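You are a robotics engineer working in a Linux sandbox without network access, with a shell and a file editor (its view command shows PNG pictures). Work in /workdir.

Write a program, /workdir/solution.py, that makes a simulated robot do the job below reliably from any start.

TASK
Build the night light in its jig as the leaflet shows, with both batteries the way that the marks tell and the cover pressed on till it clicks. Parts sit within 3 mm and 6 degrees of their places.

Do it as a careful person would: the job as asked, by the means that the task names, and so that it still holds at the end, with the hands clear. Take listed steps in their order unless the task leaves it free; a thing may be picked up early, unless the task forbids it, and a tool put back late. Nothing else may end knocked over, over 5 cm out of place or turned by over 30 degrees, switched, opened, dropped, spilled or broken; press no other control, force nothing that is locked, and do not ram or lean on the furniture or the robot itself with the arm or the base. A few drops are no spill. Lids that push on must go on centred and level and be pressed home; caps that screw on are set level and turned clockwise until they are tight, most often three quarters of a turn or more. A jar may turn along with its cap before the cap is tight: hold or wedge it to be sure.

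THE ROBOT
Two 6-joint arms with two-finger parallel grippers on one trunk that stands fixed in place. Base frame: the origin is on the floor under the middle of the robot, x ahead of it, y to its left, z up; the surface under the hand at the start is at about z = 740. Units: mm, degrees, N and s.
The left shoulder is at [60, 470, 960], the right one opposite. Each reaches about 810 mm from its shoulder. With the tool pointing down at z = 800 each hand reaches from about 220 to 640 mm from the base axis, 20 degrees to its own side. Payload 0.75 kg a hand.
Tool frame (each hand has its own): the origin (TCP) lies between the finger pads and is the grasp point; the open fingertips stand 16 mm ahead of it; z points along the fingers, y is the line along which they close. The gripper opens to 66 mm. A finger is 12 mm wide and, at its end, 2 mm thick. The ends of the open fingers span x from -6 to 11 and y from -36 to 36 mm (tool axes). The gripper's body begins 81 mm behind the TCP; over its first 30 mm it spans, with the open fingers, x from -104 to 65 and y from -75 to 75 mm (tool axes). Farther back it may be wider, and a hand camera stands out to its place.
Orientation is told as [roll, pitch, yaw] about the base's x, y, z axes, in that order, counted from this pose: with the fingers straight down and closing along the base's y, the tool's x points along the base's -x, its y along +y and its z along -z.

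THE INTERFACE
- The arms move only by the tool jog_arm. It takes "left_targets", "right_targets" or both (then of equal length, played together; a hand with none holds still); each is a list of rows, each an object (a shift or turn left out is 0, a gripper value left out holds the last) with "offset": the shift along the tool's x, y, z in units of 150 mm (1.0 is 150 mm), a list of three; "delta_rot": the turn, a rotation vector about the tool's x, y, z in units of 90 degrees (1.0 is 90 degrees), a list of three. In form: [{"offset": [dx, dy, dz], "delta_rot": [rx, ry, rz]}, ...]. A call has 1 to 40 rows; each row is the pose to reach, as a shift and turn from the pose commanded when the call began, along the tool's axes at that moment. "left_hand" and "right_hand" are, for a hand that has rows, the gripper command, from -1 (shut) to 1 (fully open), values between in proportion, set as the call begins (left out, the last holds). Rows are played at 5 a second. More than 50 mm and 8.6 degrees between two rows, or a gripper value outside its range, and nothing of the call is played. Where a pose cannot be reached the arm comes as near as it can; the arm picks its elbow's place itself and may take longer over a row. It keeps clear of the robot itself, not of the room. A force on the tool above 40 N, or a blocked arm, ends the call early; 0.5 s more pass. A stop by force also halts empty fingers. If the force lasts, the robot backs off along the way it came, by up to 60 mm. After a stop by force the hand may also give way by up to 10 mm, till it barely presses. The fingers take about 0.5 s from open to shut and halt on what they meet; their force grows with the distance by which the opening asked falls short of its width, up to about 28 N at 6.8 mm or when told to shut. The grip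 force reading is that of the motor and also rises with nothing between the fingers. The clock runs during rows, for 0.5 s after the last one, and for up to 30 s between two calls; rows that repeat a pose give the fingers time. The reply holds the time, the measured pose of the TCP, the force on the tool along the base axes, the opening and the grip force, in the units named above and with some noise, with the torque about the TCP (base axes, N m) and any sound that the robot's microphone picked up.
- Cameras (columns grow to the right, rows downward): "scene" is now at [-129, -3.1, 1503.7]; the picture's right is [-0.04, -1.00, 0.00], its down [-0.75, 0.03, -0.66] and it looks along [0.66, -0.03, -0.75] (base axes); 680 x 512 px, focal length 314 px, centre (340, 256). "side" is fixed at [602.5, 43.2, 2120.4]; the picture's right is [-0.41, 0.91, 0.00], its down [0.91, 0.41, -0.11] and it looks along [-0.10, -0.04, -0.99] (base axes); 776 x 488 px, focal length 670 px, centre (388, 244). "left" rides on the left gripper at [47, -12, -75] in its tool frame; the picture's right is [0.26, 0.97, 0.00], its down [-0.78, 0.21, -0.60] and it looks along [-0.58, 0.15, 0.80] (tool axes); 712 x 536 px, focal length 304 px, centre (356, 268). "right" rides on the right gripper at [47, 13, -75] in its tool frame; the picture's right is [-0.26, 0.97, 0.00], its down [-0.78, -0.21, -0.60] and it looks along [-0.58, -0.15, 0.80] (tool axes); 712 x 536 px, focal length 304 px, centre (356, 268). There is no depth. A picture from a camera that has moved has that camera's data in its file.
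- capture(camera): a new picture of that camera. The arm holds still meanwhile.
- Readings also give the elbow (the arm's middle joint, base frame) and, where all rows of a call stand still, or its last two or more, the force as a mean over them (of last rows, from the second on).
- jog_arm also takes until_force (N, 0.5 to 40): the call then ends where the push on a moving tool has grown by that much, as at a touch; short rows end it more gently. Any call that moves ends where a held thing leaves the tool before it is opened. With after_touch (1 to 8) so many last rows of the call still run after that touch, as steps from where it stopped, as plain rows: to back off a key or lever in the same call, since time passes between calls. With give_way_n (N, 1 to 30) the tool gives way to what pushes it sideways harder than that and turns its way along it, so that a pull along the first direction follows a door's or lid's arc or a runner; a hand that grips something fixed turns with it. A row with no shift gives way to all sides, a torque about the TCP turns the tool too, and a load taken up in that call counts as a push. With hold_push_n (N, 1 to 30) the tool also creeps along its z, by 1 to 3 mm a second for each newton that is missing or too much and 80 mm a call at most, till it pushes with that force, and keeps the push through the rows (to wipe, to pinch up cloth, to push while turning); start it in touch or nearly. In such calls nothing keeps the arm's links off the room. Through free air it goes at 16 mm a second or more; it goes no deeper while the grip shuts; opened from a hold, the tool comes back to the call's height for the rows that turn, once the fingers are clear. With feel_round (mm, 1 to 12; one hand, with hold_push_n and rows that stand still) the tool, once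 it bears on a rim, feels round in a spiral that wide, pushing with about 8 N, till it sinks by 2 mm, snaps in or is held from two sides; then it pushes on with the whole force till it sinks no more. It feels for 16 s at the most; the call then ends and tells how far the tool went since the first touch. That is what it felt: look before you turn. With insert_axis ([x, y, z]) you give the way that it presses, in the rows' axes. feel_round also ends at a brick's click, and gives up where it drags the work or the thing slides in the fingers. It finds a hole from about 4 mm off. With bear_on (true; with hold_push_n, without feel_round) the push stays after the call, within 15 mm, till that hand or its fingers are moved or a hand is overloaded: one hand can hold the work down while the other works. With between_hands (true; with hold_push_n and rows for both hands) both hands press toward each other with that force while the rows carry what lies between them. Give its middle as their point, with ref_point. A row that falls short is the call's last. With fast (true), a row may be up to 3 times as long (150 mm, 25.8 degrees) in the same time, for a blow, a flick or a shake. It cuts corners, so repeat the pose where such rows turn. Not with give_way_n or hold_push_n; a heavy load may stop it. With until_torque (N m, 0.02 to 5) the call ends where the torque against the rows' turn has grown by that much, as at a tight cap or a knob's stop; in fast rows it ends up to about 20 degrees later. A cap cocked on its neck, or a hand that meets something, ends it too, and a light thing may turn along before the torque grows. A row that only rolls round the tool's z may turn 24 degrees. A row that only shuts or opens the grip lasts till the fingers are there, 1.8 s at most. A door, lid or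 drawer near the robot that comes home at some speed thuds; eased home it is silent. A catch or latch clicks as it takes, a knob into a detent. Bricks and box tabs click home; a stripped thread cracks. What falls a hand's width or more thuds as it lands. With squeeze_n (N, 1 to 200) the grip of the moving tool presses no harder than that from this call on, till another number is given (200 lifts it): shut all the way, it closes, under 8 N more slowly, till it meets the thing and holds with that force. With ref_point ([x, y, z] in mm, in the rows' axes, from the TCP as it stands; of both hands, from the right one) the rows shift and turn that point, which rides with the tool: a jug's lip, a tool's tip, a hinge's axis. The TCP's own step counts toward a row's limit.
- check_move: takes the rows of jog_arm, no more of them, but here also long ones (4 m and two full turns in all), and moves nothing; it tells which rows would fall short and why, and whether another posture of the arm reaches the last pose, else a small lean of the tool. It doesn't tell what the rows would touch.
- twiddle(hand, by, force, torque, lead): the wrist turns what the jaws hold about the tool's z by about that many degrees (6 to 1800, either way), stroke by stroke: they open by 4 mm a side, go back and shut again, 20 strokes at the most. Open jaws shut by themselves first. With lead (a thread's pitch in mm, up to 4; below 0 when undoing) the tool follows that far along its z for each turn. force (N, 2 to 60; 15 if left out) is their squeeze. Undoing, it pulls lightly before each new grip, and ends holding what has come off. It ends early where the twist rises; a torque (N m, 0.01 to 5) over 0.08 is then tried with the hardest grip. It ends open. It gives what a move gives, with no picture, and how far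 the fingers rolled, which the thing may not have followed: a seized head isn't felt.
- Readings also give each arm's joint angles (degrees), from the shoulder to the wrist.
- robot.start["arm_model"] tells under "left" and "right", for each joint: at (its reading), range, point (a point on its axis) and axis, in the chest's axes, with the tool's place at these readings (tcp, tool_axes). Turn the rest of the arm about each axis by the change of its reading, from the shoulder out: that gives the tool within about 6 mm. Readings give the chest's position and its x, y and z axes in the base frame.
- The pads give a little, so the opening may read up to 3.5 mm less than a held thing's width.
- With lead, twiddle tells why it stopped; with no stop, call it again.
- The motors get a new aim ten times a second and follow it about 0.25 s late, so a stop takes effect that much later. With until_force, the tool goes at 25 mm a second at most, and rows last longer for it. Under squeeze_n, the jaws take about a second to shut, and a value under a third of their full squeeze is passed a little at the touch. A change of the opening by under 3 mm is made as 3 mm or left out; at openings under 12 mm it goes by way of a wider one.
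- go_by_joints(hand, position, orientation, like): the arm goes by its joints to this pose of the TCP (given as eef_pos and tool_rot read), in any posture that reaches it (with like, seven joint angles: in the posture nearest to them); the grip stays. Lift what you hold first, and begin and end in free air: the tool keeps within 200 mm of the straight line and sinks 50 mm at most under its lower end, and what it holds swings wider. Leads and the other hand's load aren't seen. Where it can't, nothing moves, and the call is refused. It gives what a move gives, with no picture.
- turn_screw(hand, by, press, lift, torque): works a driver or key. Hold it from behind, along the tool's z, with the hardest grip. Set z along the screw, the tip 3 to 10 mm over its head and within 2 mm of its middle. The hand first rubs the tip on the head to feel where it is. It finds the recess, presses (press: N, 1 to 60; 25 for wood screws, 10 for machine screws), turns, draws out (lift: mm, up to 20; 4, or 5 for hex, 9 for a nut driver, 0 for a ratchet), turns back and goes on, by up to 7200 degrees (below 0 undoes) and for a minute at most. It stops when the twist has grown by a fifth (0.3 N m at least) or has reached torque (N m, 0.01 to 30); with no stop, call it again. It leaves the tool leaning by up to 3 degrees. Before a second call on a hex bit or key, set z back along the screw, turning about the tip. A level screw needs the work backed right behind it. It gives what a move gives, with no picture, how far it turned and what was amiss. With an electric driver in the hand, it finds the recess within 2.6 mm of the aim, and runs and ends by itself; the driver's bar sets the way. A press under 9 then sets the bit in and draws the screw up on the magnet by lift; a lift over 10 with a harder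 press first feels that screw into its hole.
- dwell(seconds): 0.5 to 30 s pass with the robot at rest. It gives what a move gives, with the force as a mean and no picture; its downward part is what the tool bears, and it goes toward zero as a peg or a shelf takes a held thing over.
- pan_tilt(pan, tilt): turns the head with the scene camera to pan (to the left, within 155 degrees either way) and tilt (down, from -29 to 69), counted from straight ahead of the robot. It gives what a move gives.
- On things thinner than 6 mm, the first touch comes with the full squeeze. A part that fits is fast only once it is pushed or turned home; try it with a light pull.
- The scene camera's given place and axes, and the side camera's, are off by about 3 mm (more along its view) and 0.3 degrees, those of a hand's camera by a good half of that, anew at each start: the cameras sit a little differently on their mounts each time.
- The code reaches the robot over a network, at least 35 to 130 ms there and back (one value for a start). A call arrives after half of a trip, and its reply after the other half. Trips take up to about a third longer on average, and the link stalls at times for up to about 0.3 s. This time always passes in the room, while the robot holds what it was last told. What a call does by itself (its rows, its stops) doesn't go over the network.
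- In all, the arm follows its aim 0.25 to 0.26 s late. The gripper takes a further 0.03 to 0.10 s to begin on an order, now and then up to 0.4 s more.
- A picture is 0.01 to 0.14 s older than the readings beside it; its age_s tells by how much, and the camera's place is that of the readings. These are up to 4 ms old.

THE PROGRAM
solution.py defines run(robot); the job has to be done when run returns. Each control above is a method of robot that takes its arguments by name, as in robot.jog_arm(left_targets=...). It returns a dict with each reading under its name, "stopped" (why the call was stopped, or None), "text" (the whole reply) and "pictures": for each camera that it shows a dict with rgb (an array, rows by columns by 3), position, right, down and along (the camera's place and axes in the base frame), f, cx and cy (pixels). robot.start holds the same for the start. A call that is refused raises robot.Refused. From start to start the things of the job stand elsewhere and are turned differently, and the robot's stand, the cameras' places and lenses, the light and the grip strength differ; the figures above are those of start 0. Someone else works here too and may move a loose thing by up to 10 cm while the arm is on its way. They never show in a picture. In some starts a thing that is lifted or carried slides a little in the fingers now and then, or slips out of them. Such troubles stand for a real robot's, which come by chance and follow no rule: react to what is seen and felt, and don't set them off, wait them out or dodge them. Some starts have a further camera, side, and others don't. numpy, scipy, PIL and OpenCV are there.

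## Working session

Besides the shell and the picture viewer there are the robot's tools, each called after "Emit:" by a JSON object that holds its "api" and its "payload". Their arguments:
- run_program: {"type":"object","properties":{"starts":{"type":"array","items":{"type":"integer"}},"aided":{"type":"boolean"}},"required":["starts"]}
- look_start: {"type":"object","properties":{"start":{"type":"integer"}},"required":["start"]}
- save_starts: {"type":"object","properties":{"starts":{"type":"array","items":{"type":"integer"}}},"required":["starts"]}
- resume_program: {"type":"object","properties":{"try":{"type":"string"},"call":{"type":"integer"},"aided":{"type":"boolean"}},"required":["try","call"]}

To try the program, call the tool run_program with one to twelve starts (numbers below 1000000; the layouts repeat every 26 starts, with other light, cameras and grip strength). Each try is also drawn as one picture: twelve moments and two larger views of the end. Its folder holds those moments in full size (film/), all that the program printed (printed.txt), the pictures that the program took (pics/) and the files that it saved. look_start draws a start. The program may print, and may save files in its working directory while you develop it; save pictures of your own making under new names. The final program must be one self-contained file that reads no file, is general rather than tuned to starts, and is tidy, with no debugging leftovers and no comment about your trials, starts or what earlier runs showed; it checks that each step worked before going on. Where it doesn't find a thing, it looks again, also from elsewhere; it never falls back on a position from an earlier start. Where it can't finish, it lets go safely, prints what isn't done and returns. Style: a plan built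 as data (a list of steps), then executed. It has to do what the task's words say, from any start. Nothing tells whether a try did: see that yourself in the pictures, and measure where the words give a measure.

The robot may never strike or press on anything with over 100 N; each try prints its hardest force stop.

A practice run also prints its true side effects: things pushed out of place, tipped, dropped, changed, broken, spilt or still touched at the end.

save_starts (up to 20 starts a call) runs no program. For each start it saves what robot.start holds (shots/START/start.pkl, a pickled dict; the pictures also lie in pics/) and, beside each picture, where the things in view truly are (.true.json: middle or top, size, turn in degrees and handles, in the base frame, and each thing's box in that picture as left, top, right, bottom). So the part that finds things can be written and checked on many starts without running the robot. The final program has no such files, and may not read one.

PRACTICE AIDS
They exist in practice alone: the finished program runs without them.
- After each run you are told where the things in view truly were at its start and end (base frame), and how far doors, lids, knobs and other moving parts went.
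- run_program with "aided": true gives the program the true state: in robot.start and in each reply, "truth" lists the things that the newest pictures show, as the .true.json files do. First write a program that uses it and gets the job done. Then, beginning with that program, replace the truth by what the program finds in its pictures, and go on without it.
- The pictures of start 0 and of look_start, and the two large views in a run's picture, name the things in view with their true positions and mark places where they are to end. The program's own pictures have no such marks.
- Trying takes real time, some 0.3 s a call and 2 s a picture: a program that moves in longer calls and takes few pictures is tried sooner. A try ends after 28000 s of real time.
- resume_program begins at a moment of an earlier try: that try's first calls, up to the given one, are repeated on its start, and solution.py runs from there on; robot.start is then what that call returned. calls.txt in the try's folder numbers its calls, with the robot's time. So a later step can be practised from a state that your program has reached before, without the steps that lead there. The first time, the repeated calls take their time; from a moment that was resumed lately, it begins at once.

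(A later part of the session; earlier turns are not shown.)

```bash
cd /workdir && cat src/g_planner.py src/h_hands.py
```

```text
# ---------------------------------------------------------------- planning

LEANS = np.arange(-72, 73, 6)
BERTH, TIGHT, LEEWAY = 18.0, -0.5, 0.25
LIFTS = sorted(product([(0, 0)] + list(product((7, 14, 24), (0, 1))), repeat=2),
               key=lambda pair: sum(angle * (1 + 0.3 * fold) for angle, fold in pair))
REST_PLACES = [(x, y, yaw) for x in (340, 400) for y in range(-180, 181, 60) for yaw in range(-90, 90, 30)]
RELAY_COST = 5.0
FREE_SIGHT = unit(np.array([-0.27, 0.0, 1.0]))


@dataclass
class Carry:
    """One pick and put: the tool's pose on the part, the fingers' gap before and in the hold, and the pick's stance.

    The part comes from the pose source and is bound for the pose place on the thing base (None: the table).
    """
    name: str
    cost: float
    side: str
    grip: np.ndarray
    opening: float
    width: float
    stance: np.ndarray
    source: np.ndarray
    base: str = None
    place: np.ndarray = None
    setbacks: int = 0


@dataclass
class Leg:
    """One end of a carry: for each stance and grip the tool's pose and its cost.

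    For each grip, the fingers have to miss the obstacles while open to the gap, and the others once shut to the width.
    """
    tools: np.ndarray
    costs: np.ndarray
    gaps: np.ndarray
    widths: np.ndarray
    obstacles: list
    others: list
    leeway: float


def grips_of(holds, margins=((0, 0),), slants=()):
    """Tool poses in the part's frame, with their openings, widths and costs. Both fingertips reach down to the hold."""
    grips = []
    rolls = [(swing(0, angle), np.sin(np.radians(abs(angle))), cost) for angle, cost in either_way(slants)]
    for lean, flip in product(LEANS, (0, 180)):
        tool = swing(1, lean) @ frame(axes=TOOL_DOWN) @ swing(2, flip) @ frame((-3, 0, -12))
        tool = raised(tool, -apply(tool, [(-2, 0, 16), (8, 0, 16)])[:, 2].min())
        awkward = (lean / 45) ** 2 + max(-tool[2, 0], 0) * 2.5
        for (x, y, z, yaw, width, cost), (roll, sine, slant_cost) in product(holds, rolls):
            pose = placed(x, y, z - sine * width / 2, yaw) @ roll @ tool
            grips += [(pose, width + margin, width, awkward + cost + slant_cost + extra) for margin, extra in margins]
    return [np.array(column) for column in zip(*grips)]


def release_gap(width):
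    return np.clip(width + 7, 13, 66)


class Planner:
    """Chooses grips, viewpoints and routes. Postures here are true ones: readings plus their errors."""

    def __init__(self, eyes):
        self.eyes, self.arms, self.belief, self.kinds = eyes, eyes.arms, eyes.belief, eyes.kinds
        self.grips = {name: grips_of(kind.holds, kind.margins, kind.slants) for name, kind in self.kinds.items() if kind.holds}
        self.gripper, self.shunned = gripper_points(), {side: [] for side in SIDES}
        self.skins = {name: skin(self.kinds[name].hull, 8) for name in self.grips}

    def posture(self, side):
        return self.arms[side].joints + self.belief.local[side]

    def strain(self, side, postures, leeway=0.0):
        return strain(postures - self.belief.local[side], leeway)

    def shun(self, side):
        """Makes postures like an arm's present one dearer, so that a fresh try goes another way."""
        self.shunned[side].append(wrist_of(self.belief.pose(side)))

    def held(self, side):
        return next((name for name in self.eyes.known() if self.belief.parent[name] == f"{side} hand"), None)

    def obstacles(self, without=()):
        names = [name for name in self.eyes.known()
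                 if name not in without and name not in (self.held("left"), self.held("right"))]
        return [(ROOM, np.eye(4))] + [(self.kinds[name].hull, self.belief.pose(name)) for name in names]

    def arm_as_obstacle(self, side, posture=None):
        frames, part = links(side, self.posture(side) if posture is None else posture), self.held(side)
        shapes = [(finger_solids(round(self.arms[side].gap)) + GRIPPER_BODY, frames[6]),
                  ([box(0, 0, 80, 90, -30, FOREARM + 40, "finger")], frames[2])]
        return shapes + ([(self.kinds[part].hull, frames[6] @ self.belief.local[part])] if part else [])

    def clearance(self, side, postures, gap, obstacles, load=None, far=30.0):
        """The least room that the arm, and the points of a load on it, have in each posture, up to far."""
        points, shifts, radii = self.gripper
        if load is not None:
            points, shifts, radii = np.vstack([points, load]), np.vstack([shifts, 0 * load]), np.r_[radii, 0 * load[:, 0]]
        points = points + np.reshape(gap, (-1, 1, 1)) * shifts
        frames = links(side, np.atleast_2d(postures))
        forearm = np.linspace(frames[2][:, :3, 3], frames[3][:, :3, 3], 9, axis=1)
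        hand = points @ np.swapaxes(frames[6][:, :3, :3], 1, 2) + frames[6][:, None, :3, 3]
        room = np.full(len(hand), float(far))
        for points, radii in ((hand, radii), (forearm, np.full(9, 48.0))):
            (xs, ys, zs), reach = np.moveaxis(points, -1, 0).copy(), radii.max() + far
            for solids, pose in obstacles:
                corners = apply(pose, np.vstack([solid.corners for solid in solids]))
                low, high = corners.min(0) - reach, corners.max(0) + reach
                rows, columns = np.nonzero((zs < high[2]) & (zs > low[2]) & (xs < high[0]) & (xs > low[0])
                                           & (ys < high[1]) & (ys > low[1]))
                if len(rows):
                    local = apply(inv(pose), points[rows, columns])
                    np.minimum.at(room, rows, np.min([solid.clearance(local) for solid in solids], 0) - radii[columns])
        return room

    def route(self, side, goal, gap):
        """Postures from here to the goal that keep clear of everything, or None."""
        start, part = self.posture(side), self.held(side)
        load = apply(self.belief.local[part], self.skins[part]) if part else None
        other_arm = self.arm_as_obstacle(OTHER[side])
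        obstacles = self.obstacles() + other_arm
        ends = self.clearance(side, [start, goal], gap, obstacles, load)
        if ends[1] < 0 or self.clearance(side, goal, gap, other_arm, load)[0] < BERTH:
            return None
        for lifts in LIFTS:
            tops = [end + angle * np.array([0, -1 - 0.6 * fold, 1.3 * fold, 0, 0.3 * fold, 0])
                    for end, (angle, fold) in zip((start, goal), lifts)]
            stops = [start, *tops, goal]
            way = np.vstack([between(side, a, b, 24) for a, b in zip(stops, stops[1:]) if np.any(a != b)] or [[goal]])
            tools = tool_at(side, np.vstack([start, way]))
            gone = np.cumsum([sum(apart(a, b) * np.array([1, 2])) for a, b in zip(tools, tools[1:])])
            wanted = np.minimum(BERTH, np.minimum(ends[0] + 0.15 * gone, ends[1] + 0.15 * (gone[-1] - gone)) - 2)
            if np.all(self.clearance(side, way, gap, obstacles, load) >= wanted):
                return way
        return None

    def crowding(self, side, leg, stances, grips, rise):
        """The cost of coming down by rise onto each of these choices of a leg, and of shutting the fingers there."""
        tools, room, least = leg.tools[stances, grips], np.full(len(grips), 60.0), TIGHT - 6 * leg.leeway
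        checks = [(lift, leg.gaps, leg.obstacles, 0) for lift in np.unique(np.linspace(0, rise, 3))]
        for lift, gaps, obstacles, slack in checks + [(0, leg.widths, leg.others, 0.5)] * (rise > 0):
            free = np.flatnonzero(room >= least)
            for batch in (free[first:first + 200] for first in range(0, len(free), 200)):
                postures = joints_for(side, raised(tools[batch], lift))
                found = self.clearance(side, postures, gaps[grips[batch]], obstacles, far=3)
                room[batch] = np.minimum(room[batch], found + slack)
        return np.where(room < least, np.inf, np.maximum(3 - room, 0) ** 2 / 2)

    def leg(self, side, name, pose, stances, grips, gaps, widths, others, own=(), leeway=0.0):
        turns, costs = stances
        tools = pose @ turns[:, None] @ grips
        strains = [[self.strain(side, joints_for(side, raised(row, rise)), leeway) for row in tools]
                   for rise in (0, self.kinds[name].headroom)]
        dislike = sum(5 * np.exp(-np.sum((wrist_of(tools) - wrist)[..., :2] ** 2, -1) / 30 ** 2) for wrist in self.shunned[side])
        return Leg(tools, costs[:, None] + np.maximum(*strains) + dislike, gaps, widths, others + list(own), others, leeway)

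    def cheapest(self, side, name, legs, grip_costs, limit=np.inf):
        """The cost, the best grip and a stance for each leg, or None.

        Crowding is slow to reckon and so is added only where it may change the choice.
        """
        checked = [np.zeros(leg.costs.shape, bool) for leg in legs]
        while True:
            totals = grip_costs + sum(leg.costs.min(0) for leg in legs)
            grips = np.argsort(totals)[:40]
            grips = grips[totals[grips] < limit]
            if not len(grips):
                return None
            stances = [np.argmin(leg.costs[:, grips], 0) for leg in legs]
            waiting = [~done[stance, grips] for done, stance in zip(checked, stances)]
            if not any(wait[0] for wait in waiting):
                return totals[grips[0]], grips[0], [stance[0] for stance in stances]
            for leg, done, stance, wait in zip(legs, checked, stances, waiting):
                chosen = stance[wait], grips[wait]
                leg.costs[chosen] += self.crowding(side, leg, *chosen, self.kinds[name].headroom)
                done[chosen] = True

    def carry(self, name, source, target, limit=np.inf, without=()):
        """The best way for one hand to take a part from one pose to another."""
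        kind, (grips, openings, widths, costs) = self.kinds[name], self.grips[name]
        others, best = self.obstacles((name, *without)), None
        for side in SIDES:
            legs = [self.leg(side, name, source, kind.picks, grips, openings, widths, others, [(kind.hull, source)]),
                    self.leg(side, name, target, kind.puts, grips, release_gap(widths), widths, others)]
            found = self.cheapest(side, name, legs, costs, best.cost if best else limit)
            if found:
                cost, grip, (stance, _) = found
                best = Carry(name, cost, side, grips[grip], openings[grip], widths[grip], kind.picks[0][stance], source)
        return best

    def rests(self, name):
        """Poses on free parts of the table, near the robot."""
        kind, others = self.kinds[name], self.obstacles((name,))[1:]
        for (x, y, yaw), end in product(REST_PLACES, (0,) if kind.two_ended else (0, 180)):
            rest = placed(x, y, TABLE_TOP - kind.hull[0].corners[:, 2].min(), yaw + end)
            points = apply(rest, self.skins[name])
            if points[:, 0].min() > 280 and all(solid.clearance(apply(inv(pose), points)).min() > 30
                                                for solids, pose in others for solid in solids):
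                yield rest

    def relay(self, name, target, limit=np.inf):
        """The first of two carries to the target, by way of a place on the table."""
        kind, (grips, openings, widths, costs), others = self.kinds[name], self.grips[name], self.obstacles((name,))
        source, rests, hopes, best = self.belief.pose(name), list(self.rests(name)), 0, None
        for pose, turns, gaps in ((source, kind.picks, openings), (target, kind.puts, release_gap(widths))):
            cheapest = np.full(len(rests), np.inf)
            for side in SIDES:
                leg = self.leg(side, name, pose, turns, grips, gaps, widths, others)
                totals = costs + leg.costs.min(0)
                usable = np.argsort(totals)[:min(3000, np.isfinite(totals).sum())]
                totals = totals[usable] + np.minimum(self.crowding(side, leg, leg.costs.argmin(0)[usable], usable, 0), 30)
                cheapest = np.minimum(cheapest, [np.min(totals + self.strain(side, joints_for(side, rest @ grips[usable])),
                                                        initial=np.inf) for rest in rests])
            hopes += cheapest
        for hope, rest in sorted(zip(hopes, rests), key=itemgetter(0))[:8]:
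            first = self.carry(name, source, rest, limit) if hope < limit else None
            second = first and self.carry(name, rest, target, limit - first.cost)
            if second:
                best, first.place, limit = first, rest, first.cost + second.cost - 1
        return best

    def first_carry(self, name, target):
        """The carry to make now: to the target, or to a place on the table from which that goes better."""
        direct = self.carry(name, self.belief.pose(name), target)
        limit = (direct.cost if direct else np.inf) - RELAY_COST
        return direct if name in PANES or limit < 3 else self.relay(name, target, limit) or direct

    def clear_off(self, name):
        """The best carry of a part to any free place on the table."""
        best = None
        for rest in self.rests(name):
            if carry := self.carry(name, self.belief.pose(name), rest, best.cost - 0.5 if best else np.inf):
                best, carry.place = carry, rest
        return best

    def in_the_way(self, name, other):
        """Whether a part can't be taken anywhere as things are, but could without the other one."""
        source = self.belief.pose(name)
        return not self.carry(name, source, source) and bool(self.carry(name, source, source, without=(other,)))

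    def put(self, carry, target):
        """The cost and the stance with which the part in the hand gets best to a target, or None."""
        name, puts, widths = carry.name, self.kinds[carry.name].puts, np.array([carry.width])
        leg = self.leg(carry.side, name, target, puts, inv(self.belief.local[name])[None], release_gap(widths), widths,
                       self.obstacles(), leeway=LEEWAY)
        found = self.cheapest(carry.side, name, [leg], np.zeros(1))
        return found and (found[0], puts[0][found[2][0]])

    def nearest_rest(self, carry):
        """A free place on the table for the part in the hand, or else the one that it came from."""
        here = self.belief.pose(carry.name)
        rests = sorted(self.rests(carry.name), key=lambda rest: np.dot(apart(here, rest), [1, 2]))
        offers = [(put[0], rest) for rest in rests[:60] if (put := self.put(carry, rest))]
        return min(offers, key=itemgetter(0))[1] if offers else carry.source

    def touch(self, name, near):
        """A hand, its pose on a seated part and its gap for touching that, or None; the near hand is preferred."""
        kind, offers = self.kinds[name], []
        grips, gaps, _, costs = grips_of(kind.touches)
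        for side in SIDES:
            leg = self.leg(side, name, self.belief.pose(name), kind.tilts, grips, gaps, gaps, self.obstacles((name,)))
            if found := self.cheapest(side, name, [leg], costs + 2 * (side != near)):
                cost, grip, (stance,) = found
                offers.append((cost, side, kind.tilts[0][stance] @ grips[grip], gaps[grip]))
        return min(offers, key=itemgetter(0))[1:] if offers else None

    def viewpoint(self, side, point, towards, distance, obstacles):
        """A posture whose camera looks at a point from about this distance, about in this direction."""
        mount = self.belief.local[f"{side} camera"][:3, 3]
        azimuth, lean, twist, farther = np.array(list(product(
            range(0, 360, 30), range(0, 81, 16), range(0, 360, 20), (1, 1.2, 1.5, 1.9)))).T
        tools = swing(2, azimuth) @ swing(1, lean) @ swing(2, twist) @ frame(axes=TOOL_DOWN)
        sights = tools[:, :3, :3] @ FREE_SIGHT
        tools[:, :3, 3] = point - distance * farther[:, None] * sights - tools[:, :3, :3] @ mount
        postures = joints_for(side, tools)
        costs = 12 * np.sum((sights - unit(towards)) ** 2, 1) + 6 * (farther - 1) + self.strain(side, postures)
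        costs += np.abs(postures - self.posture(side)).max(1) / 60
        best = [index for index in np.argsort(costs)[:600] if np.isfinite(costs[index])]
        for first in range(0, len(best), 40):
            batch = postures[best[first:first + 40]]
            clear = self.clearance(side, batch, 66, obstacles) > BERTH + 6
            if clear.any():
                return batch[np.argmax(clear)]
        return None


# ---------------------------------------------------------------- moving

def line(start, end, pace):
    """Poses from start (left out) to end, at most pace mm or pace / 3 degrees apart."""
    twist = to_twist(inv(start) @ end)
    shares = np.linspace(0, 1, int(np.abs(twist * [1, 1, 1, 3, 3, 3]).max() / pace) + 2)[1:]
    return [start @ from_twist(share * twist) for share in shares]


class Hands:
    """Moves the hands, and what they hold, to poses in the belief. A node is any frame that rides on an arm."""

    def __init__(self, planner):
        self.planner, self.eyes, self.arms, self.belief = planner, planner.eyes, planner.arms, planner.belief

    def posture_for(self, side, node, pose):
        """The true posture that brings a node to a pose."""
        return joints_for(side, pose @ self.belief.relative(node, side))

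    def wished(self, side, node):
        """Where a node was last sent."""
        arm = self.arms[side]
        return tool_at(side, arm.sent - arm.trim + self.belief.local[side]) @ self.belief.relative(side, node)

    def height(self, node, goal):
        return self.belief.pose(node)[2, 3] - goal[2, 3]

    def follow(self, side, postures, calm=0):
        self.arms.follow(side, postures - self.belief.local[side], calm)
        self.eyes.update()

    def grip(self, side, gap):
        if gap == 0 or abs(self.arms[side].gap - gap) > 1.5:
            self.arms.grip(side, gap)
            self.eyes.update()

    def travel(self, side, posture, alone=False):
        """Goes through free air; if there is no way, it first rises and then sends the other arm off."""
        remedies = [lambda: self.rise(side, 30)] + [lambda: self.park(OTHER[side], True)] * (not alone)
        while (way := self.planner.route(side, posture, self.arms[side].gap)) is None:
            if not remedies:
                raise Trouble(f"the {side} arm has no free way")
            remedies.pop()()
        self.arms[side].trim = np.zeros(6)
        self.follow(side, way)

    def park(self, side, alone=False):
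        if np.abs(self.arms[side].joints - PARKED).max() > 8:
            self.travel(side, PARKED, alone)

    def watch(self, side, point, towards, distance, avoid=()):
        """Takes an empty hand to where its camera looks at a point, if there is such a place, and opens it wide."""
        posture = self.planner.viewpoint(side, point, towards, distance, self.planner.obstacles() + list(avoid))
        if posture is not None:
            self.travel(side, posture)
            self.grip(side, 66)

    def slide(self, side, node, goal, pace=4.0):
        self.follow(side, self.posture_for(side, node, np.array(line(self.wished(side, node), goal, pace))))

    def rise(self, side, height):
        start = self.wished(side, side)
        poses = line(start, raised(start, height / 3), 3) + line(raised(start, height / 3), raised(start, height), 8)
        self.follow(side, self.posture_for(side, side, np.array(poses)))

    def come(self, side, node, goal, drop=9.0):
        """Comes straight down onto a pose from drop above it; so the joints' friction always acts the same way."""
        start, top = self.wished(side, node), raised(goal, drop)
        if apart(start, goal)[1] > 15 or self.planner.strain(side, self.posture_for(side, node, goal), 1.4 * LEEWAY) > 60:
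            raise Trouble(f"the {side} arm can't get there from where it stands")
        lifted, descent = raised(start, max(top[2, 3] - start[2, 3], 0)), line(top, goal, 2.3)
        poses = line(start, lifted, 5) + line(lifted, top, 5) + [top] + descent
        self.follow(side, self.posture_for(side, node, np.array(poses)), len(descent))

    def trim(self, side, node, goal, share):
        """Takes up a share of how far a node lies beside a pose, for the next moves."""
        arm, level = self.arms[side], raised(goal, self.height(node, goal))
        trim = arm.trim + share * (self.posture_for(side, node, level) - self.planner.posture(side))
        arm.trim = trim / max(np.abs(trim).max() / 1.5, 1)

    def sink(self, side, node, goal):
        """Lowers a node till it is at a pose, or till something holds it up."""
        lag = 0.0
        while (height := self.height(node, goal)) > 0.7 and lag < 5:
            step = np.clip(height + 0.5, 2, 4)
            self.slide(side, node, raised(self.wished(side, node), -step), 2.3)
            gain = height - self.height(node, goal)
            lag = lag + step - gain if gain < step / 2 else 0.0
```

```bash
cd /workdir && cat sm.sh ed.py build.py | head -120; ./sm.sh 048; sed -n 1,80p runs/048_start137/dev.txt | cut -c1-220
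```

```text
#!/bin/bash
# compact summary of a run: ./sm.sh 019
for d in runs/$1*; do python - $d <<'P'
import sys,re
d=sys.argv[1];out=[];cur=''
for l in open(d+'/dev.txt'):
    l=re.sub(' +',' ',l.strip())
    if l.startswith('=='):
        if cur.strip() and ' ' in cur.strip(): out.append(cur)
        w=l.split();cur='['+(w[3][:4] if w[2]=='seat' else w[2])+']'
    elif l.startswith('plan'):
        m=re.search(r'(left|right) w(\d+)/\d+ cost ([\d.]+).*roll (\S+)',l);cur+=' %s%s'%(m[1][0].upper(),m[3].split('.')[0])+('e' if m[2]=='50' else '')+('r'+m[4] if m[4] not in('0','-0') else '')+('>rest' if 'REST' in l else '')
    elif l.startswith('peck'): cur+='.'
    elif l.startswith('pushed'): cur+=' push+' if 'True' in l else ' push-'
    elif l.startswith('TROUBLE'): cur+=' {%s}'%l[8:90]
    elif l.startswith('!#') and 'snap' not in l: cur+=' <%s>'%l[:110]
    elif l.startswith('- stand_up'): cur+=' UP'
    elif l.startswith('- set_aside'): cur+=' ASIDE'
    elif l.startswith('search'): cur+=' srch(%s)'%' '.join(l.split()[1:-3] if 'True' in l else l.split()[1:])
    elif l.startswith('survey') and 'MISSING' in l: cur+=' MISSING(%s)'%','.join(x.split()[-2] for x in l.split(';') if 'MISSING' in x)
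    elif l.startswith(('Stopped','The night','calls','Traceback')) or 'Error' in l: cur+=' | '+l[:70]
s=" ".join(out+[cur]);s=re.sub(r"(srch\(\d+ [a-z ]* False\) ?)+",lambda m:"s%d "%m[0].count("srch"),s);print(d[5:],s.replace("The night light is built.","OK").split("| calls")[0])
P
done
def _p(path): return '/workdir/src/'+path+('' if path.endswith('.py') else '.py')
def sub(path,old,new,count=1):
    path=_p(path);s=open(path).read();assert old in s,(path,old[:60]);open(path,'w').write(s.replace(old,new,count))
def span(path,a,b,new):
    path=_p(path);s=open(path).read();i=s.index(a);j=s.index(b,i) if b else len(s);open(path,'w').write(s[:i]+new+s[j:])
import sys,glob
s=''.join(open(f).read() for f in sorted(glob.glob('/workdir/src/*.py')))
open('/workdir/core.py','w').write(s)
if len(sys.argv)>1:
    if sys.argv[1]!='final': s+='\n\nDEV=dict(%s)\n'%','.join(sys.argv[2:])+open('/workdir/dev.py').read()
    open('/workdir/solution.py','w').write(s)
048_start129 [firs] L0>rest R1. push+ [seco] R0. push+ [ligh] L1>rest R1. [cove] L2>rest R0. push+ [mead] R0. [moun] R0.. [sun] R0. [withdraw] | OK 
048_start130 [firs] L5r6. push+ [seco] L5 [ligh] L5. [cove] L1. push- R1. push- L1. push+ [mead] R1. [moun] R1. [sun] R1. [withdraw] | OK 
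048_start132 [firs] L1 {#30 the first battery is not where it was} s1 L1. push+ [seco] L3e>rest R2. push+ [ligh] L1. [cove] L3r4>rest L0. push+ [mead] R1.. [moun] R1. [sun] R1. [withdraw] | OK 
048_start133 [firs] L0>rest R0. push+ [seco] R0 [ligh] L1>rest R1. [cove] L1>rest R0. push+ [mead] R0.. [moun] R0.... [sun] R0.. [withdraw] | OK 
048_start134 [firs] L0>rest L19er-6>rest L2. push+ [seco] L0>rest R2. push+ [ligh] L1.. [cove] R2. push+ [mead] R1. [moun] R1. [sun] R1.... [withdraw] | OK 
048_start135 [firs] R2r6 [seco] R0 [ligh] L1>rest R1. [cove] L1>rest R0. push+ [mead] R0. [moun] R0. [sun] R0. [withdraw] | OK 
048_start137 [firs] R4r-12. push- R0r6 {#70 the first battery is not where it was} R1 {#79 the first battery is not where it was} R4r12 {#90 the first battery is not where it was} R5r12 {#102 the first battery is not where it was} R7 {#111 the first battery is not where it was} srch(45 second battery True [) R7 {#120 the first battery is not where it was} R8r12 {#129 the first battery is not where it was} R9r18 {#140 the first battery is not where it was} R11r18 {#151 the first battery is not where it was} R10r12 {#160 the first battery is not where it was} R15r18. push- push+ [seco] R4. push+ [ligh] L2>rest R5. [cove] L0>rest R3 <!#339 jog_arm stopped in row 5 (right hand): the held thing left the tool; the commanded pose is now the measu> {#339 the right arm was stopped: stopped in row 5 (right hand): the held thing left} srch(123 cover True [437.2) R4. push+ [mead] R2... [moun] R2.. [sun] R1. [withdraw] | OK 
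048_start139 [firs] L5r12. push+ [seco] R1>rest R2. push+ [ligh] L1. [cove] L7r8 {#167 the fingers missed the cover} L2. push+ [mead] R1. [moun] R1... [sun] R1... UP UP [withdraw] | OK 
048_start140 [firs] L2r6. push+ [seco] L5. push+ [ligh] L1>rest R3. [cove] L1.. push+ [mead] R1. [moun] R1. [sun] R1. [withdraw] | OK 
048_start141 [firs] L2. push- push+ [seco] R4e>rest R2. push+ [ligh] L1. [cove] L1. push+ [mead] R1. [moun] R1. [sun] R1. [withdraw] | OK 
048_start157 [firs] R1. push+ [seco] R0. push+ [ligh] L1>rest {#109 the light bar can't be put down as it is held} {#109 the light bar can't be put down as it is held} ASIDE L2>rest <!#130 jog_arm stopped in row 6 (left hand): the held thing left the tool; the commanded pose is now the measur> {#130 the left arm was stopped: stopped in row 6 (left hand): the held thing left t} L3>rest R1. [cove] R29r18 <!#204 jog_arm stopped in row 10 (right hand): the held thing left the tool; the commanded pose is now the meas> {#204 the right arm was stopped: stopped in row 10 (right hand): the held thing lef} R29r13. push- push+ [mead] R0. [moun] R0. [sun] R1. UP UP UP UP [withdraw] | OK 
048_start162 [firs] L5. push- push+ [seco] R5. push- push+ [ligh] L13r6.. [cove] L14r8 {#189 the left arm can't get there from where it stands}.. push- push+ [mead] R5... [moun] R7.. [sun] R16r4. UP UP UP UP UP UP UP UP [withdraw] | OK 
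== 0 make_way #0
== 1 take_stock #4
 survey 0 (#6) jig 545 -101 -91; tray 558 162 -90; rack 558 -351 -91; leafle 722 -95 -84; cover 396 95 156; light  556 162 -90; first  359 -182 168; second 490 -56 -61
== 2 study_jig left #6
 look 1 (#8) left
    ~1 left hand True 0.99 of 136 s1.5 moved [-1.  -1.5  0.6 -0.1 -0.1  0.1] 
 look 2 (#10) left
    ~2 left hand True 1.00 of 145 s0.4 moved [ 0.  -0.  -0.1  0.  -0.   0. ] 
   ~travel #11 left [477. -41. 913.] q [ 54.  48.  48. -15.  55. -50.]
 look 3 (#12) left
   ~travel #13 left [488. -58. 857.] q [ 55.  57.  42. -16.  52.  51.]
 look 4 (#14) left
   ~travel #15 left [ 419.  465. 1036.] q [ 0.  0. 95.  0. 85.  0.]
== 3 study_jig right #15
 look 5 (#17) right
    ~5 right hand True 0.94 of 128 s1.6 moved [-2.2  0.6  2.8  0.1 -0.  -0.1] 
 look 6 (#19) right
    ~6 right hand True 0.99 of 138 s0.3 moved [ 0. -0.  0.  0.  0. -0.] 
   ~travel #20 right [ 514. -160.  916.] q [ 32.  32.  71.   9.  62. -11.]
 look 7 (#21) right
   ~travel #22 right [ 515. -110.  870.] q [ 42.  43.  62. -12.  64.   6.]
 look 8 (#23) right
   ~travel #24 right [ 419. -471. 1036.] q [ 0.  0. 95.  0. 85.  0.]
== 4 seat first battery #24
 - locate #24
   ~travel #25 left [477.   2. 828.] q [41. 52. 58. 30. 52. 96.]
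 look 9 (#26) left
    ~9 first battery True 0.77 of 45 s1.4 moved [-3.9 -7.5 -0.4 -0.1  0.1 -7.5] vs truth [  4.7 -15.1  -0. ] -1.3
    ?whiter -0.47 look 9
    ~9 first battery True 0.74 of 45 s0.6 moved [-0.3  0.1 -0.3 -0.1 -0.   0.4] vs truth [-1.3 -0.5  0. ] -0.8
    ?9 cover True 0.78 of 68 s1.5 / 0.78 of 70 s1.1 moved [ 7.3  4.2  0.5 -3.5  2.5 -1.7] vs truth [ 0.4  1.4 -1.4] -0.8
    ~9 light bar True 0.94 of 254 s0.8 moved [ 2.9 -4.7  2.2 -0.2  0.4 -0.8] vs truth [ 1.6 -0.5  0.6] -0.5
   plan first battery right w14/25 cost 4.2 along -1 z -2 lean -12 cam up roll -12  (0 s)
 - pick #26
   ~travel #28 left [ 417.  469. 1036.] q [ 0.  0. 95.  0. 85.  0.]
   ~travel #29 right [471. -38. 790.] q [ 52.  60.  45. -17.  72. -54.]
 look 10 (#30) right
    ~10 first battery True 0.74 of 48 s0.6 moved [-0.2 -0.  -0.3 -0.1  0.1  0. ] vs truth [-2.  -1.8 -0. ] -0.6
    ~whiter 0.71
   ~trim [  7.2  -1.1 -16.9  -0.7   0.4  -0.1]
 look 11 (#32) right
    ?11 tray True 0.65 of 17 s0.2 / 0.65 of 17 s0.1 moved [ 0.1  0.   0.1  0.  -0.  -0. ] 
    ~11 first battery True 0.70 of 55 s0.4 moved [-0.  -0.1 -0.  -0.   0.   0.1] vs truth [-2.1 -2.   0. ] -0.5
    ~whiter 0.57
   ~trim [  5.2  -4.6 -18.7   0.   -0.1   0.2]
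 look 12 (#34) right
    ?12 first battery True 0.69 of 56 s0.5 / 0.92 of 55 s0.7 moved [-0.  -0.  -0.1 -0.   0.   0.4] vs truth [-2.1 -2.   0. ] -0.2
    ~whiter 0.70
   ~trim [-0.3 -1.8 -5.8  0.2 -0.4 -0.1]
   gap 12.5 F 30.0 off plan [ 0.9 -0.  -0.3 -0.1 -0.  -0. ]
 - insert #38
   ~travel #40 right [537. -81. 811.] q [ 37.  57.  47.   7.  64. 125.]
   ~travel #41 left [546.  20. 852.] q [ 32.  58.  49.  50.  55. -61.]
   misfit 12 over 30.2 beside 3.0 [ 2.9  3.5 29.9 -0.1 -0.1 -0.2] vs truth [-1.8 -2.   1. ] 0.4
 look 13 (#42) left
    ~13 first battery True 0.81 of 17 s0.3 moved [-0.1 -0.2 -0.3 -0.   0.   0.1] vs truth [-2.5 -1.3  0.6] 0.5
 look 14 (#43) right
    ~14 first battery True 0.97 of 65 s0.5 moved [ 0.4 -0.  -0.4  0.   0.1 -0.3] vs truth [-2.9 -1.6  0.5] 0.3
   ~trim [ 2.9  1.8 20.1 -0.4 -0.2 -0.1]
 look 15 (#45) left
    ~15 first battery True 0.79 of 17 s0.1 moved [-0.  0.  0. -0. -0.  0.] vs truth [-3.4 -1.6 -0. ] -0.4
 look 16 (#46) right
    ~16 first battery True 0.97 of 66 s0.3 moved [ 0.  -0.  -0.1  0.   0.1 -0.1] vs truth [-3.4 -1.6 -0. ] -0.5
   ~trim [ 2.9  1.5 16.3 -0.2 -0.3 -0.2]
 look 17 (#48) left
    ~17 first battery True 0.82 of 17 s0.3 moved [-0.   0.   0.1 -0.  -0.1  0. ] vs truth [-3.4 -1.6  0.2] 0.5
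 look 18 (#49) right
    ~18 first battery True 0.97 of 66 s0.3 moved [ 0.  -0.  -0.1  0.   0.  -0.1] vs truth [-3.3 -1.6  0.3] 0.4
   peck [-4.2  3.1  5.6  0.8  0.9 -0.1]
 look 19 (#55) left
    ?19 first battery True 0.58 of 24 s0.1 / 0.87 of 19 s0.9 moved [ 0.  -0.1  0.   0.   0.1 -0. ] vs truth [-2.8 -1.5 -1.3] -1.3
 look 20 (#56) right
    ~20 first battery True 0.73 of 62 s2.1 moved [-0.5 -0.2  0.1 -0.3  1.9  0.7] vs truth [-3.2 -1.  -1.1] -0.5
   misfit 20 over 7.4 beside 5.3 [-4.7  2.6  5.9  0.5  2.9  0.6] vs truth [-3.2 -1.  -1.1] -0.5
   pushed (6, 11) False moved [-0.6 -0.2 -0.1]
 - release #59
 - locate #61
 look 21 (#62) left
    ?21 first battery True 0.20 of 31 s0.7 / 0.89 of 24 s1.9 moved [-2.3 -0.8 -1.9 -0.  13.1 12.1] vs truth [-3.  -2.6 -0.7] -0.0
 look 22 (#63) right
```

```bash
cd /workdir && cat dev.py
```

```text
import pickle,time,copy,traceback,os
np.set_printoptions(precision=1,suppress=True,linewidth=220)
G=dict(n=0,looks=[],truth=None,calls=[],b=None,pic=0,fits=[])
class Spy:
    def __init__(s,r): s.r=r;s.start=r.start;s.Refused=r.Refused
    def __getattr__(s,k):
        f=getattr(s.r,k)
        def g(**kw):
            o=f(**kw);G['n']+=1
            if o.get('truth'): G['truth']=o['truth']
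            if k=='capture': p=o['pictures'][kw['camera']];G['picture']=dict(p,rgb=cv2.imencode('.png',p['rgb'])[1]);G['pic']+=1
            else: G['calls'].append((G['n'],k,{a:b for a,b in kw.items() if 'targets' not in a},{a:b for a,b in o.items() if a!='pictures'}));G['reply']=o
            if o.get('stopped') or o.get('heard') or 'short' in o['text'] or DEV.get('text'):
                print('   !#%d'%G['n'],k,kw.get('hold_push_n',''),' '.join(l for l in o['text'].split('\n') if not l.startswith(('left','right','t:','chest','head')))[:300])
            return o
        return g
def snap(b):
    return dict(belief=copy.deepcopy(b.belief),arms=copy.deepcopy(b.arms.arms),whites=dict(b.eyes.whites),mounts=dict(b.eyes.mounts),
                eyes=copy.deepcopy({k:v for k,v in b.eyes.__dict__.items() if k not in('arms','kinds','belief','view')}),
                extra=copy.deepcopy({k:(v.__dict__ if isinstance(v,Carry) else v) for k,v in b.__dict__.items() if k not in('arms','kinds','belief','eyes','planner','hands')}),step=G.get('step'))
def true_of(name,pose):
    best=None
    for t in G['truth'] or []:
        if t['name'].split()[-1]==name.split()[-1] and ('pane' not in name or t['name']==name) or (name=='jig' and 'chassis' in t['name']):
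            c=apply(pose,[0,0,{'cover':21.2,'light bar':3.5,'meadow pane':30,'mountain pane':49,'sun pane':68,'jig':24}.get(name,0)]);d=c-t['centre']
            if best is None or np.linalg.norm(d)<np.linalg.norm(best[0]): best=d,(heading(pose)-t['yaw']+90)%180-90
    return '' if best is None else 'vs truth %s %.1f'%(np.round(best[0],1),best[1])
def wrap(cls,name,after=None,before=None):
    if not hasattr(cls,name): return
    f=getattr(cls,name)
    def g(self,*a,**k):
        x=before(self,*a,**k) if before else None
        r=f(self,*a,**k)
        if after: after(self,r,x,*a,**k)
        return r
    g.__name__=name
    setattr(cls,name,g)
def on_capture(s,view,x,side):
    G['looks'].append(dict(n=G['n'],side=side,pic=G['picture'],before=snap(G['b']),truth=G['truth'],tracked=[]))
    print(' look %d (#%d) %s'%(len(G['looks'])-1,G['n'],side))
def pre_track(s,view,side,name,*a): G['fits']=[];return s.belief.relative(side+' camera',name)
def on_track(s,r,x,view,side,name,*a,**k):
    G['looks'][-1]['after']=snap(G['b'])
    if r is None: return
    G['looks'][-1]['tracked'].append(name)
    if name in s.fixed and r and len(G['fits'])==1 and not DEV.get('all'): return
    print('    %s%d %s %s %s moved %s'%('~' if r and len(G['fits'])==1 else '?',len(G['looks'])-1,name,r,' / '.join('%.2f of %.0f s%.1f'%(f.share,f.expected,f.surprise) for f in G['fits']),np.round(to_twist(inv(x)@s.belief.relative(side+' camera',name)),1)),true_of(name,s.belief.pose(name)) if name in s.kinds else '')
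def on_survey(s,r,x,names,*a):
    G['looks'].append(dict(n=G['n'],side='scene',pic=G['picture'],before=x,after=snap(G['b']),truth=G['truth'],tracked=list(names)))
    print(' survey %d (#%d)'%(len(G['looks'])-1,G['n']),'; '.join('%s %s'%(n[:6],'%.0f %.0f %.0f'%(*s.belief.pose(n)[:2,3],heading(s.belief.pose(n))) if n in s.belief.local else 'MISSING') for n in names))
wrap(Eyes,'capture',on_capture)
wrap(Eyes,'fit',lambda s,r,*a,**k:G['fits'].append(r))
wrap(Eyes,'track',on_track,pre_track)
wrap(Eyes,'survey',on_survey,lambda *a:snap(G['b']))
wrap(Eyes,'search',lambda s,r,x,side,name,*a:print('   search',len(G['looks'])-1,name,r,s.belief.pose(name)[:3,3] if r else ''))
wrap(Eyes,'whiter_end',lambda s,r,x,view,side,name:print('    ~whiter %.2f'%r) if r>0.1 else print('    ?whiter %.2f look %d'%(r,len(G['looks'])-1)))
wrap(Eyes,'take_hold',lambda s,r,x,side,name,*a:print('   gap',s.arms[side].gap,'F',G['reply'][side+'_finger_force'],'off plan',to_twist(s.belief.local[name]@G['b'].carry.grip)))
wrap(Hands,'trim',lambda s,r,x,side,node,goal,share:print('   %s'%('peck' if share<0.5 else '~trim'),to_twist(inv(goal)@s.belief.pose(node))))
wrap(Hands,'travel',lambda s,r,x,side,posture,*a:print('   ~travel #%d'%G['n'],side,np.round(s.belief.pose(side)[:3,3]),'q',np.round(posture)))
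def on_misfit(s,r,x,name,goal):
    P=s.belief.pose(name);d=to_twist(inv(goal)@P)
    if abs(d[5])>90: d=to_twist(inv(goal)@P@swing(2,180))
    if r[1]<30: print('   misfit %d over %.1f beside %.1f'%(len(G['looks'])-1,*r),d,true_of(name,P))
wrap(Builder,'misfit',on_misfit)
def tell(c):
    if c is None: return 'NONE'
    g=c.grip;tip=apply(g,[3,0,16])
    return '%s %s w%.0f/%.0f cost %.1f along %.0f z %.0f lean %.0f cam %s roll %.0f %s'%(c.name,c.side,c.width,c.opening,c.cost,tip[0],tip[2],np.degrees(np.arctan2(g[0,2]+g[1,2],-g[2,2])),'up' if g[2,0]>=0 else 'down',np.degrees(np.arcsin(c.stance[2,1]))+np.degrees(np.arcsin(abs(g[2,1]))),'' if c.base else 'REST %s %.0f'%(c.place[:2,3],heading(c.place)))
wrap(Builder,'choose_carry',lambda s,r,x,name,*a:print('   plan',tell(r),'(%.0f s)'%(time.time()-x)),lambda *a:time.time())
wrap(Planner,'clear_off',lambda s,r,x,name,*a:print('   plan',tell(r),'(%.0f s)'%(time.time()-x)),lambda *a:time.time())
wrap(Arms,'push_till_click',lambda s,r,x,side,forces:print('   pushed',forces,r,'moved',tool_at(side,s[side].joints)[:3,3]-x),lambda s,side,*a:tool_at(side,s[side].joints)[:3,3])
wrap(Builder,'lean',lambda s,r,x,name:print('   leans' if r else '   ~leans',np.round(to_twist(inv(s.seats[name][1])@s.belief.local[name]),1)))
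for _n in ('stand_up','pick','insert','lay_down','release','press','locate','set_aside'):
    wrap(Builder,_n,None,lambda s,*a,_n=_n,**k:print(' -',_n,'#%d'%G['n']))
def on_step(s,action,*details):
    G['step']=([p[1:] for p in PLAN]+[(action,*details)]).index((action,*details));print('==',G['step'],action.__name__,*details,'#%d'%G['n'])
wrap(Builder,'carry_out',None,on_step)
_init=Builder.__init__
def init(s,robot): G['b']=s;_init(s,robot)
Builder.__init__=init
_Trouble_init=Trouble.__init__
def trouble(s,*a): print('   TROUBLE #%d'%G['n'],*a);_Trouble_init(s,*a)
Trouble.__init__=trouble
if DEV.get('until'): del PLAN[DEV['until']:]
if DEV.get('skip'): PLAN[:]=[p for i,p in enumerate(PLAN) if i not in DEV['skip']]
if DEV.get('rounds'): ROUNDS=DEV['rounds']
if DEV.get('patch'): exec(open('/workdir/exp.py').read(),globals());globals()[DEV['patch']]()
_run=run
def resumed(robot):
    global Builder
    name,index=DEV['resume']
    l=pickle.load(open('/workdir/runs/%s/log.pkl'%name,'rb'))['looks'][index];st=l.get('after') or l['before']
    G['n']=l['n'];read=Arm.read;Arm.read=lambda s,r:setattr(s,'joints',PARKED)
    b=Builder(robot);Arm.read=read
    for s,d in st['arms'].items(): b.arms[s].__dict__.update(d)
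    b.belief.__dict__=st['belief'];b.eyes.__dict__.update(st['eyes']);b.__dict__.update(st['extra'])
    if b.carry: b.carry=Carry(**b.carry)
    b.touches=st['extra'].get('presses',b.touches)
    print('resumed at call',G['n'])
    if DEV.get('exp'):
        exec(open('/workdir/exp.py').read(),globals());globals()[DEV['exp']](b)
    else:
        del PLAN[:DEV.get('step',st['step'])];Builder=lambda r:b;_run(robot)
def run(robot):
    import builtins
    global print
    out=open('dev.txt','w',buffering=1)
    def print(*a):
        builtins.print(*a,file=out)
        if str(a[0]).startswith(('Stopped','The night','Traceback','calls')): builtins.print(str(a[0])[-300:],*a[1:])
    t0=time.time()
    try: (resumed if 'resume' in DEV else _run)(Spy(robot))
    except Exception: print(traceback.format_exc())
    finally:
        b=G['b']
        print('calls',G['n'],'pictures',G['pic'],'real %.0f cpu %.0f'%(time.time()-t0,time.process_time()),'MB',__import__('resource').getrusage(0).ru_maxrss//1000)
        for l in G['looks']:
            for k in('before','after'):
                if k in l: l[k]=dict(l[k],belief=l[k]['belief'].__dict__,arms={a:v.__dict__ for a,v in l[k]['arms'].items()})
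        pickle.dump({k:G.get(k) for k in('looks','calls')},open('log.pkl','wb'))
```

```bash
cd /workdir && sed -n 80,135p runs/048_start137/dev.txt | cut -c1-200; grep -n "if self.look_both(base, name) and self.on_seat" -r old | head; ls old
```

```text
 look 22 (#63) right
    ~22 first battery True 0.77 of 71 s0.6 moved [-0.8  0.   0.4  0.1  1.2  0.2] vs truth [-3.2 -2.  -0.1] 0.2
   misfit 22 over 13.2 beside 11.1 [-7.8  0.1  5.9  0.1 17.1 13.1] vs truth [-3.2 -2.  -0.1] 0.2
   ~travel #64 right [ 511. -101.  856.] q [ 37.  43.  65.   7.  58. 114.]
 look 23 (#66) right
    ~23 first battery True 0.75 of 65 s2.3 moved [-8.   0.6  3.4 -0.  -1.7 10.1] vs truth [-2.7 -1.9 -2.6] -3.3
   misfit 23 over 4.1 beside 9.7 [-8.   0.6  3.4 -0.  -1.7 10.1] vs truth [-2.7 -1.9 -2.6] -3.3
   misfit 23 over 4.1 beside 9.7 [-8.   0.6  3.4 -0.  -1.7 10.1] vs truth [-2.7 -1.9 -2.6] -3.3
   plan first battery right w14/25 cost 0.8 along -1 z -3 lean -18 cam up roll 6  (0 s)
 - pick #66
   ~travel #68 right [534. -72. 811.] q [ 36.  58.  45.  13.  65. 111.]
 look 24 (#69) right
    ?24 first battery True 0.40 of 80 s1.5 / 0.85 of 73 s1.6 moved [ 1.  -0.6 -1.6 -0.  17.7  3.4] vs truth [-3.1 -3.  -4.1] 0.2
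   TROUBLE #70 the first battery is not where it was
 - locate #70
 look 25 (#71) left
    ~25 first battery True 0.92 of 24 s2.0 moved [-1.9  0.1  3.3 -0.   0.4  0.2] vs truth [-3.2 -2.1 -0.4] 0.3
 look 26 (#72) right
    ~26 first battery True 0.91 of 63 s0.3 moved [ 0.   0.  -0.  -0.   0.3 -0.1] vs truth [-3.2 -2.1 -0.4] 0.3
   misfit 26 over 12.7 beside 11.1 [-7.8  0.1  5.5 -1.7 16.7 13.5] vs truth [-3.2 -2.1 -0.4] 0.3
   ~travel #73 right [ 528. -105.  857.] q [ 34.  49.  53.  14.  70. 100.]
 look 27 (#75) right
    ~27 first battery True 0.83 of 65 s2.6 moved [-8.   0.3  3.8  0.   1.1 12.2] vs truth [-3.  -2.  -2.2] -1.1
    ~27 second battery True 0.96 of 25 s0.9 moved [ 6.   4.8  0.1 -0.  -0.  -0.6] vs truth [-19.4   1.    0.1] -2.2
   misfit 27 over 4.2 beside 10.2 [-8.   0.3  3.7  0.   1.1 12.2] vs truth [-3.  -1.9 -2.2] -1.1
   misfit 27 over 4.2 beside 10.2 [-8.   0.3  3.7  0.   1.1 12.2] vs truth [-3.  -1.9 -2.2] -1.1
   plan first battery right w14/25 cost 1.3 along -2 z -2 lean -36 cam up roll 0  (1 s)
 - pick #75
   ~travel #77 right [538. -76. 808.] q [29. 60. 48. 39. 66. 92.]
 look 28 (#78) right
    ?28 tray True 0.59 of 24 s0.1 / 0.75 of 25 s0.1 moved [ 0.  -0.  -0.1  0.  -0.   0. ] 
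    ~28 first battery True 0.83 of 79 s3.1 moved [-0.1 -0.3  0.4  0.1 11.1  1.5] vs truth [-3.4 -2.  -1.8] 0.3
   TROUBLE #79 the first battery is not where it was
 - locate #79
 look 29 (#80) left
    ?29 first battery True 0.50 of 25 s0.2 / 0.80 of 24 s0.5 moved [-0.2 -0.1  1.7 -0.   4.   1.1] vs truth [-3.5 -2.1 -0.1] 1.5
 look 30 (#81) right
    ~30 first battery True 0.90 of 70 s0.5 moved [ 0.1  0.1  0.1 -0.   0.8 -0.9] vs truth [-3.3 -2.2  0.1] 0.6
   misfit 30 over 13.3 beside 11.3 [-7.9  0.1  6.  -1.7 16.8 13.8] vs truth [-3.3 -2.2  0.1] 0.6
   ~travel #82 right [ 529. -110.  855.] q [33. 49. 53. 14. 70. 79.]
 look 31 (#84) right
    ~31 first battery True 0.79 of 66 s2.3 moved [-7.7  0.7  3.  -0.   1.  10.5] vs truth [-2.7 -2.3 -2.9] -2.8
    ?31 second battery True 0.65 of 17 s0.2 / 0.82 of 17 s0.5 moved [ 0.   0.1 -0.   0.  -0.   0.5] vs truth [-19.7   0.6   0.1] -1.6
   misfit 31 over 3.4 beside 9.7 [-7.7  0.7  3.  -0.   1.  10.5] vs truth [-2.7 -2.3 -2.9] -2.8
   misfit 31 over 3.4 beside 9.7 [-7.7  0.7  3.  -0.   1.  10.5] vs truth [-2.7 -2.3 -2.9] -2.8
   plan first battery right w14/25 cost 4.2 along -2 z -2 lean -30 cam up roll 12  (1 s)
 - pick #84
   ~travel #86 right [537. -72. 810.] q [32. 51. 64. 34. 47. 89.]
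 look 32 (#87) right
    ~32 first battery True 0.74 of 77 s2.1 moved [-0.5 -0.3  0.5  0.   6.9  1.9] vs truth [-3.  -1.8 -2.4] -0.9
   ~trim [ 14.1   4.7 -16.6   0.1  -0.1  -0.1]
 look 33 (#89) right
    ~33 first battery True 0.76 of 84 s1.1 moved [ 0.1 -0.1  0.2  0.   1.7  0.4] vs truth [-3.  -1.9 -2.2] -0.4
   TROUBLE #90 the first battery is not where it was
 - locate #90
 look 34 (#91) left
old/solution_045.py:1726:            if self.look_both(base, name) and self.on_seat(name):
old/src_028/i_builder.py:156:            if self.look_both(base, name) and self.on_seat(name):
old/src_033/i_builder.py:156:            if self.look_both(base, name) and self.on_seat(name):
old/src_045/i_builder.py:157:            if self.look_both(base, name) and self.on_seat(name):
an5.py
ex2.py
ex3.py
ex4.py
ex5.py
exp1.py
jig.pkl
kin.py
m_bat.py
m_err.py
m_fing.py
m_fing2.py
m_jig.py
m_parts.py
m_rack.py
solution_045.py
src0
src1
src2
src3
src_023
src_028
src_033
src_045
tri.py
```

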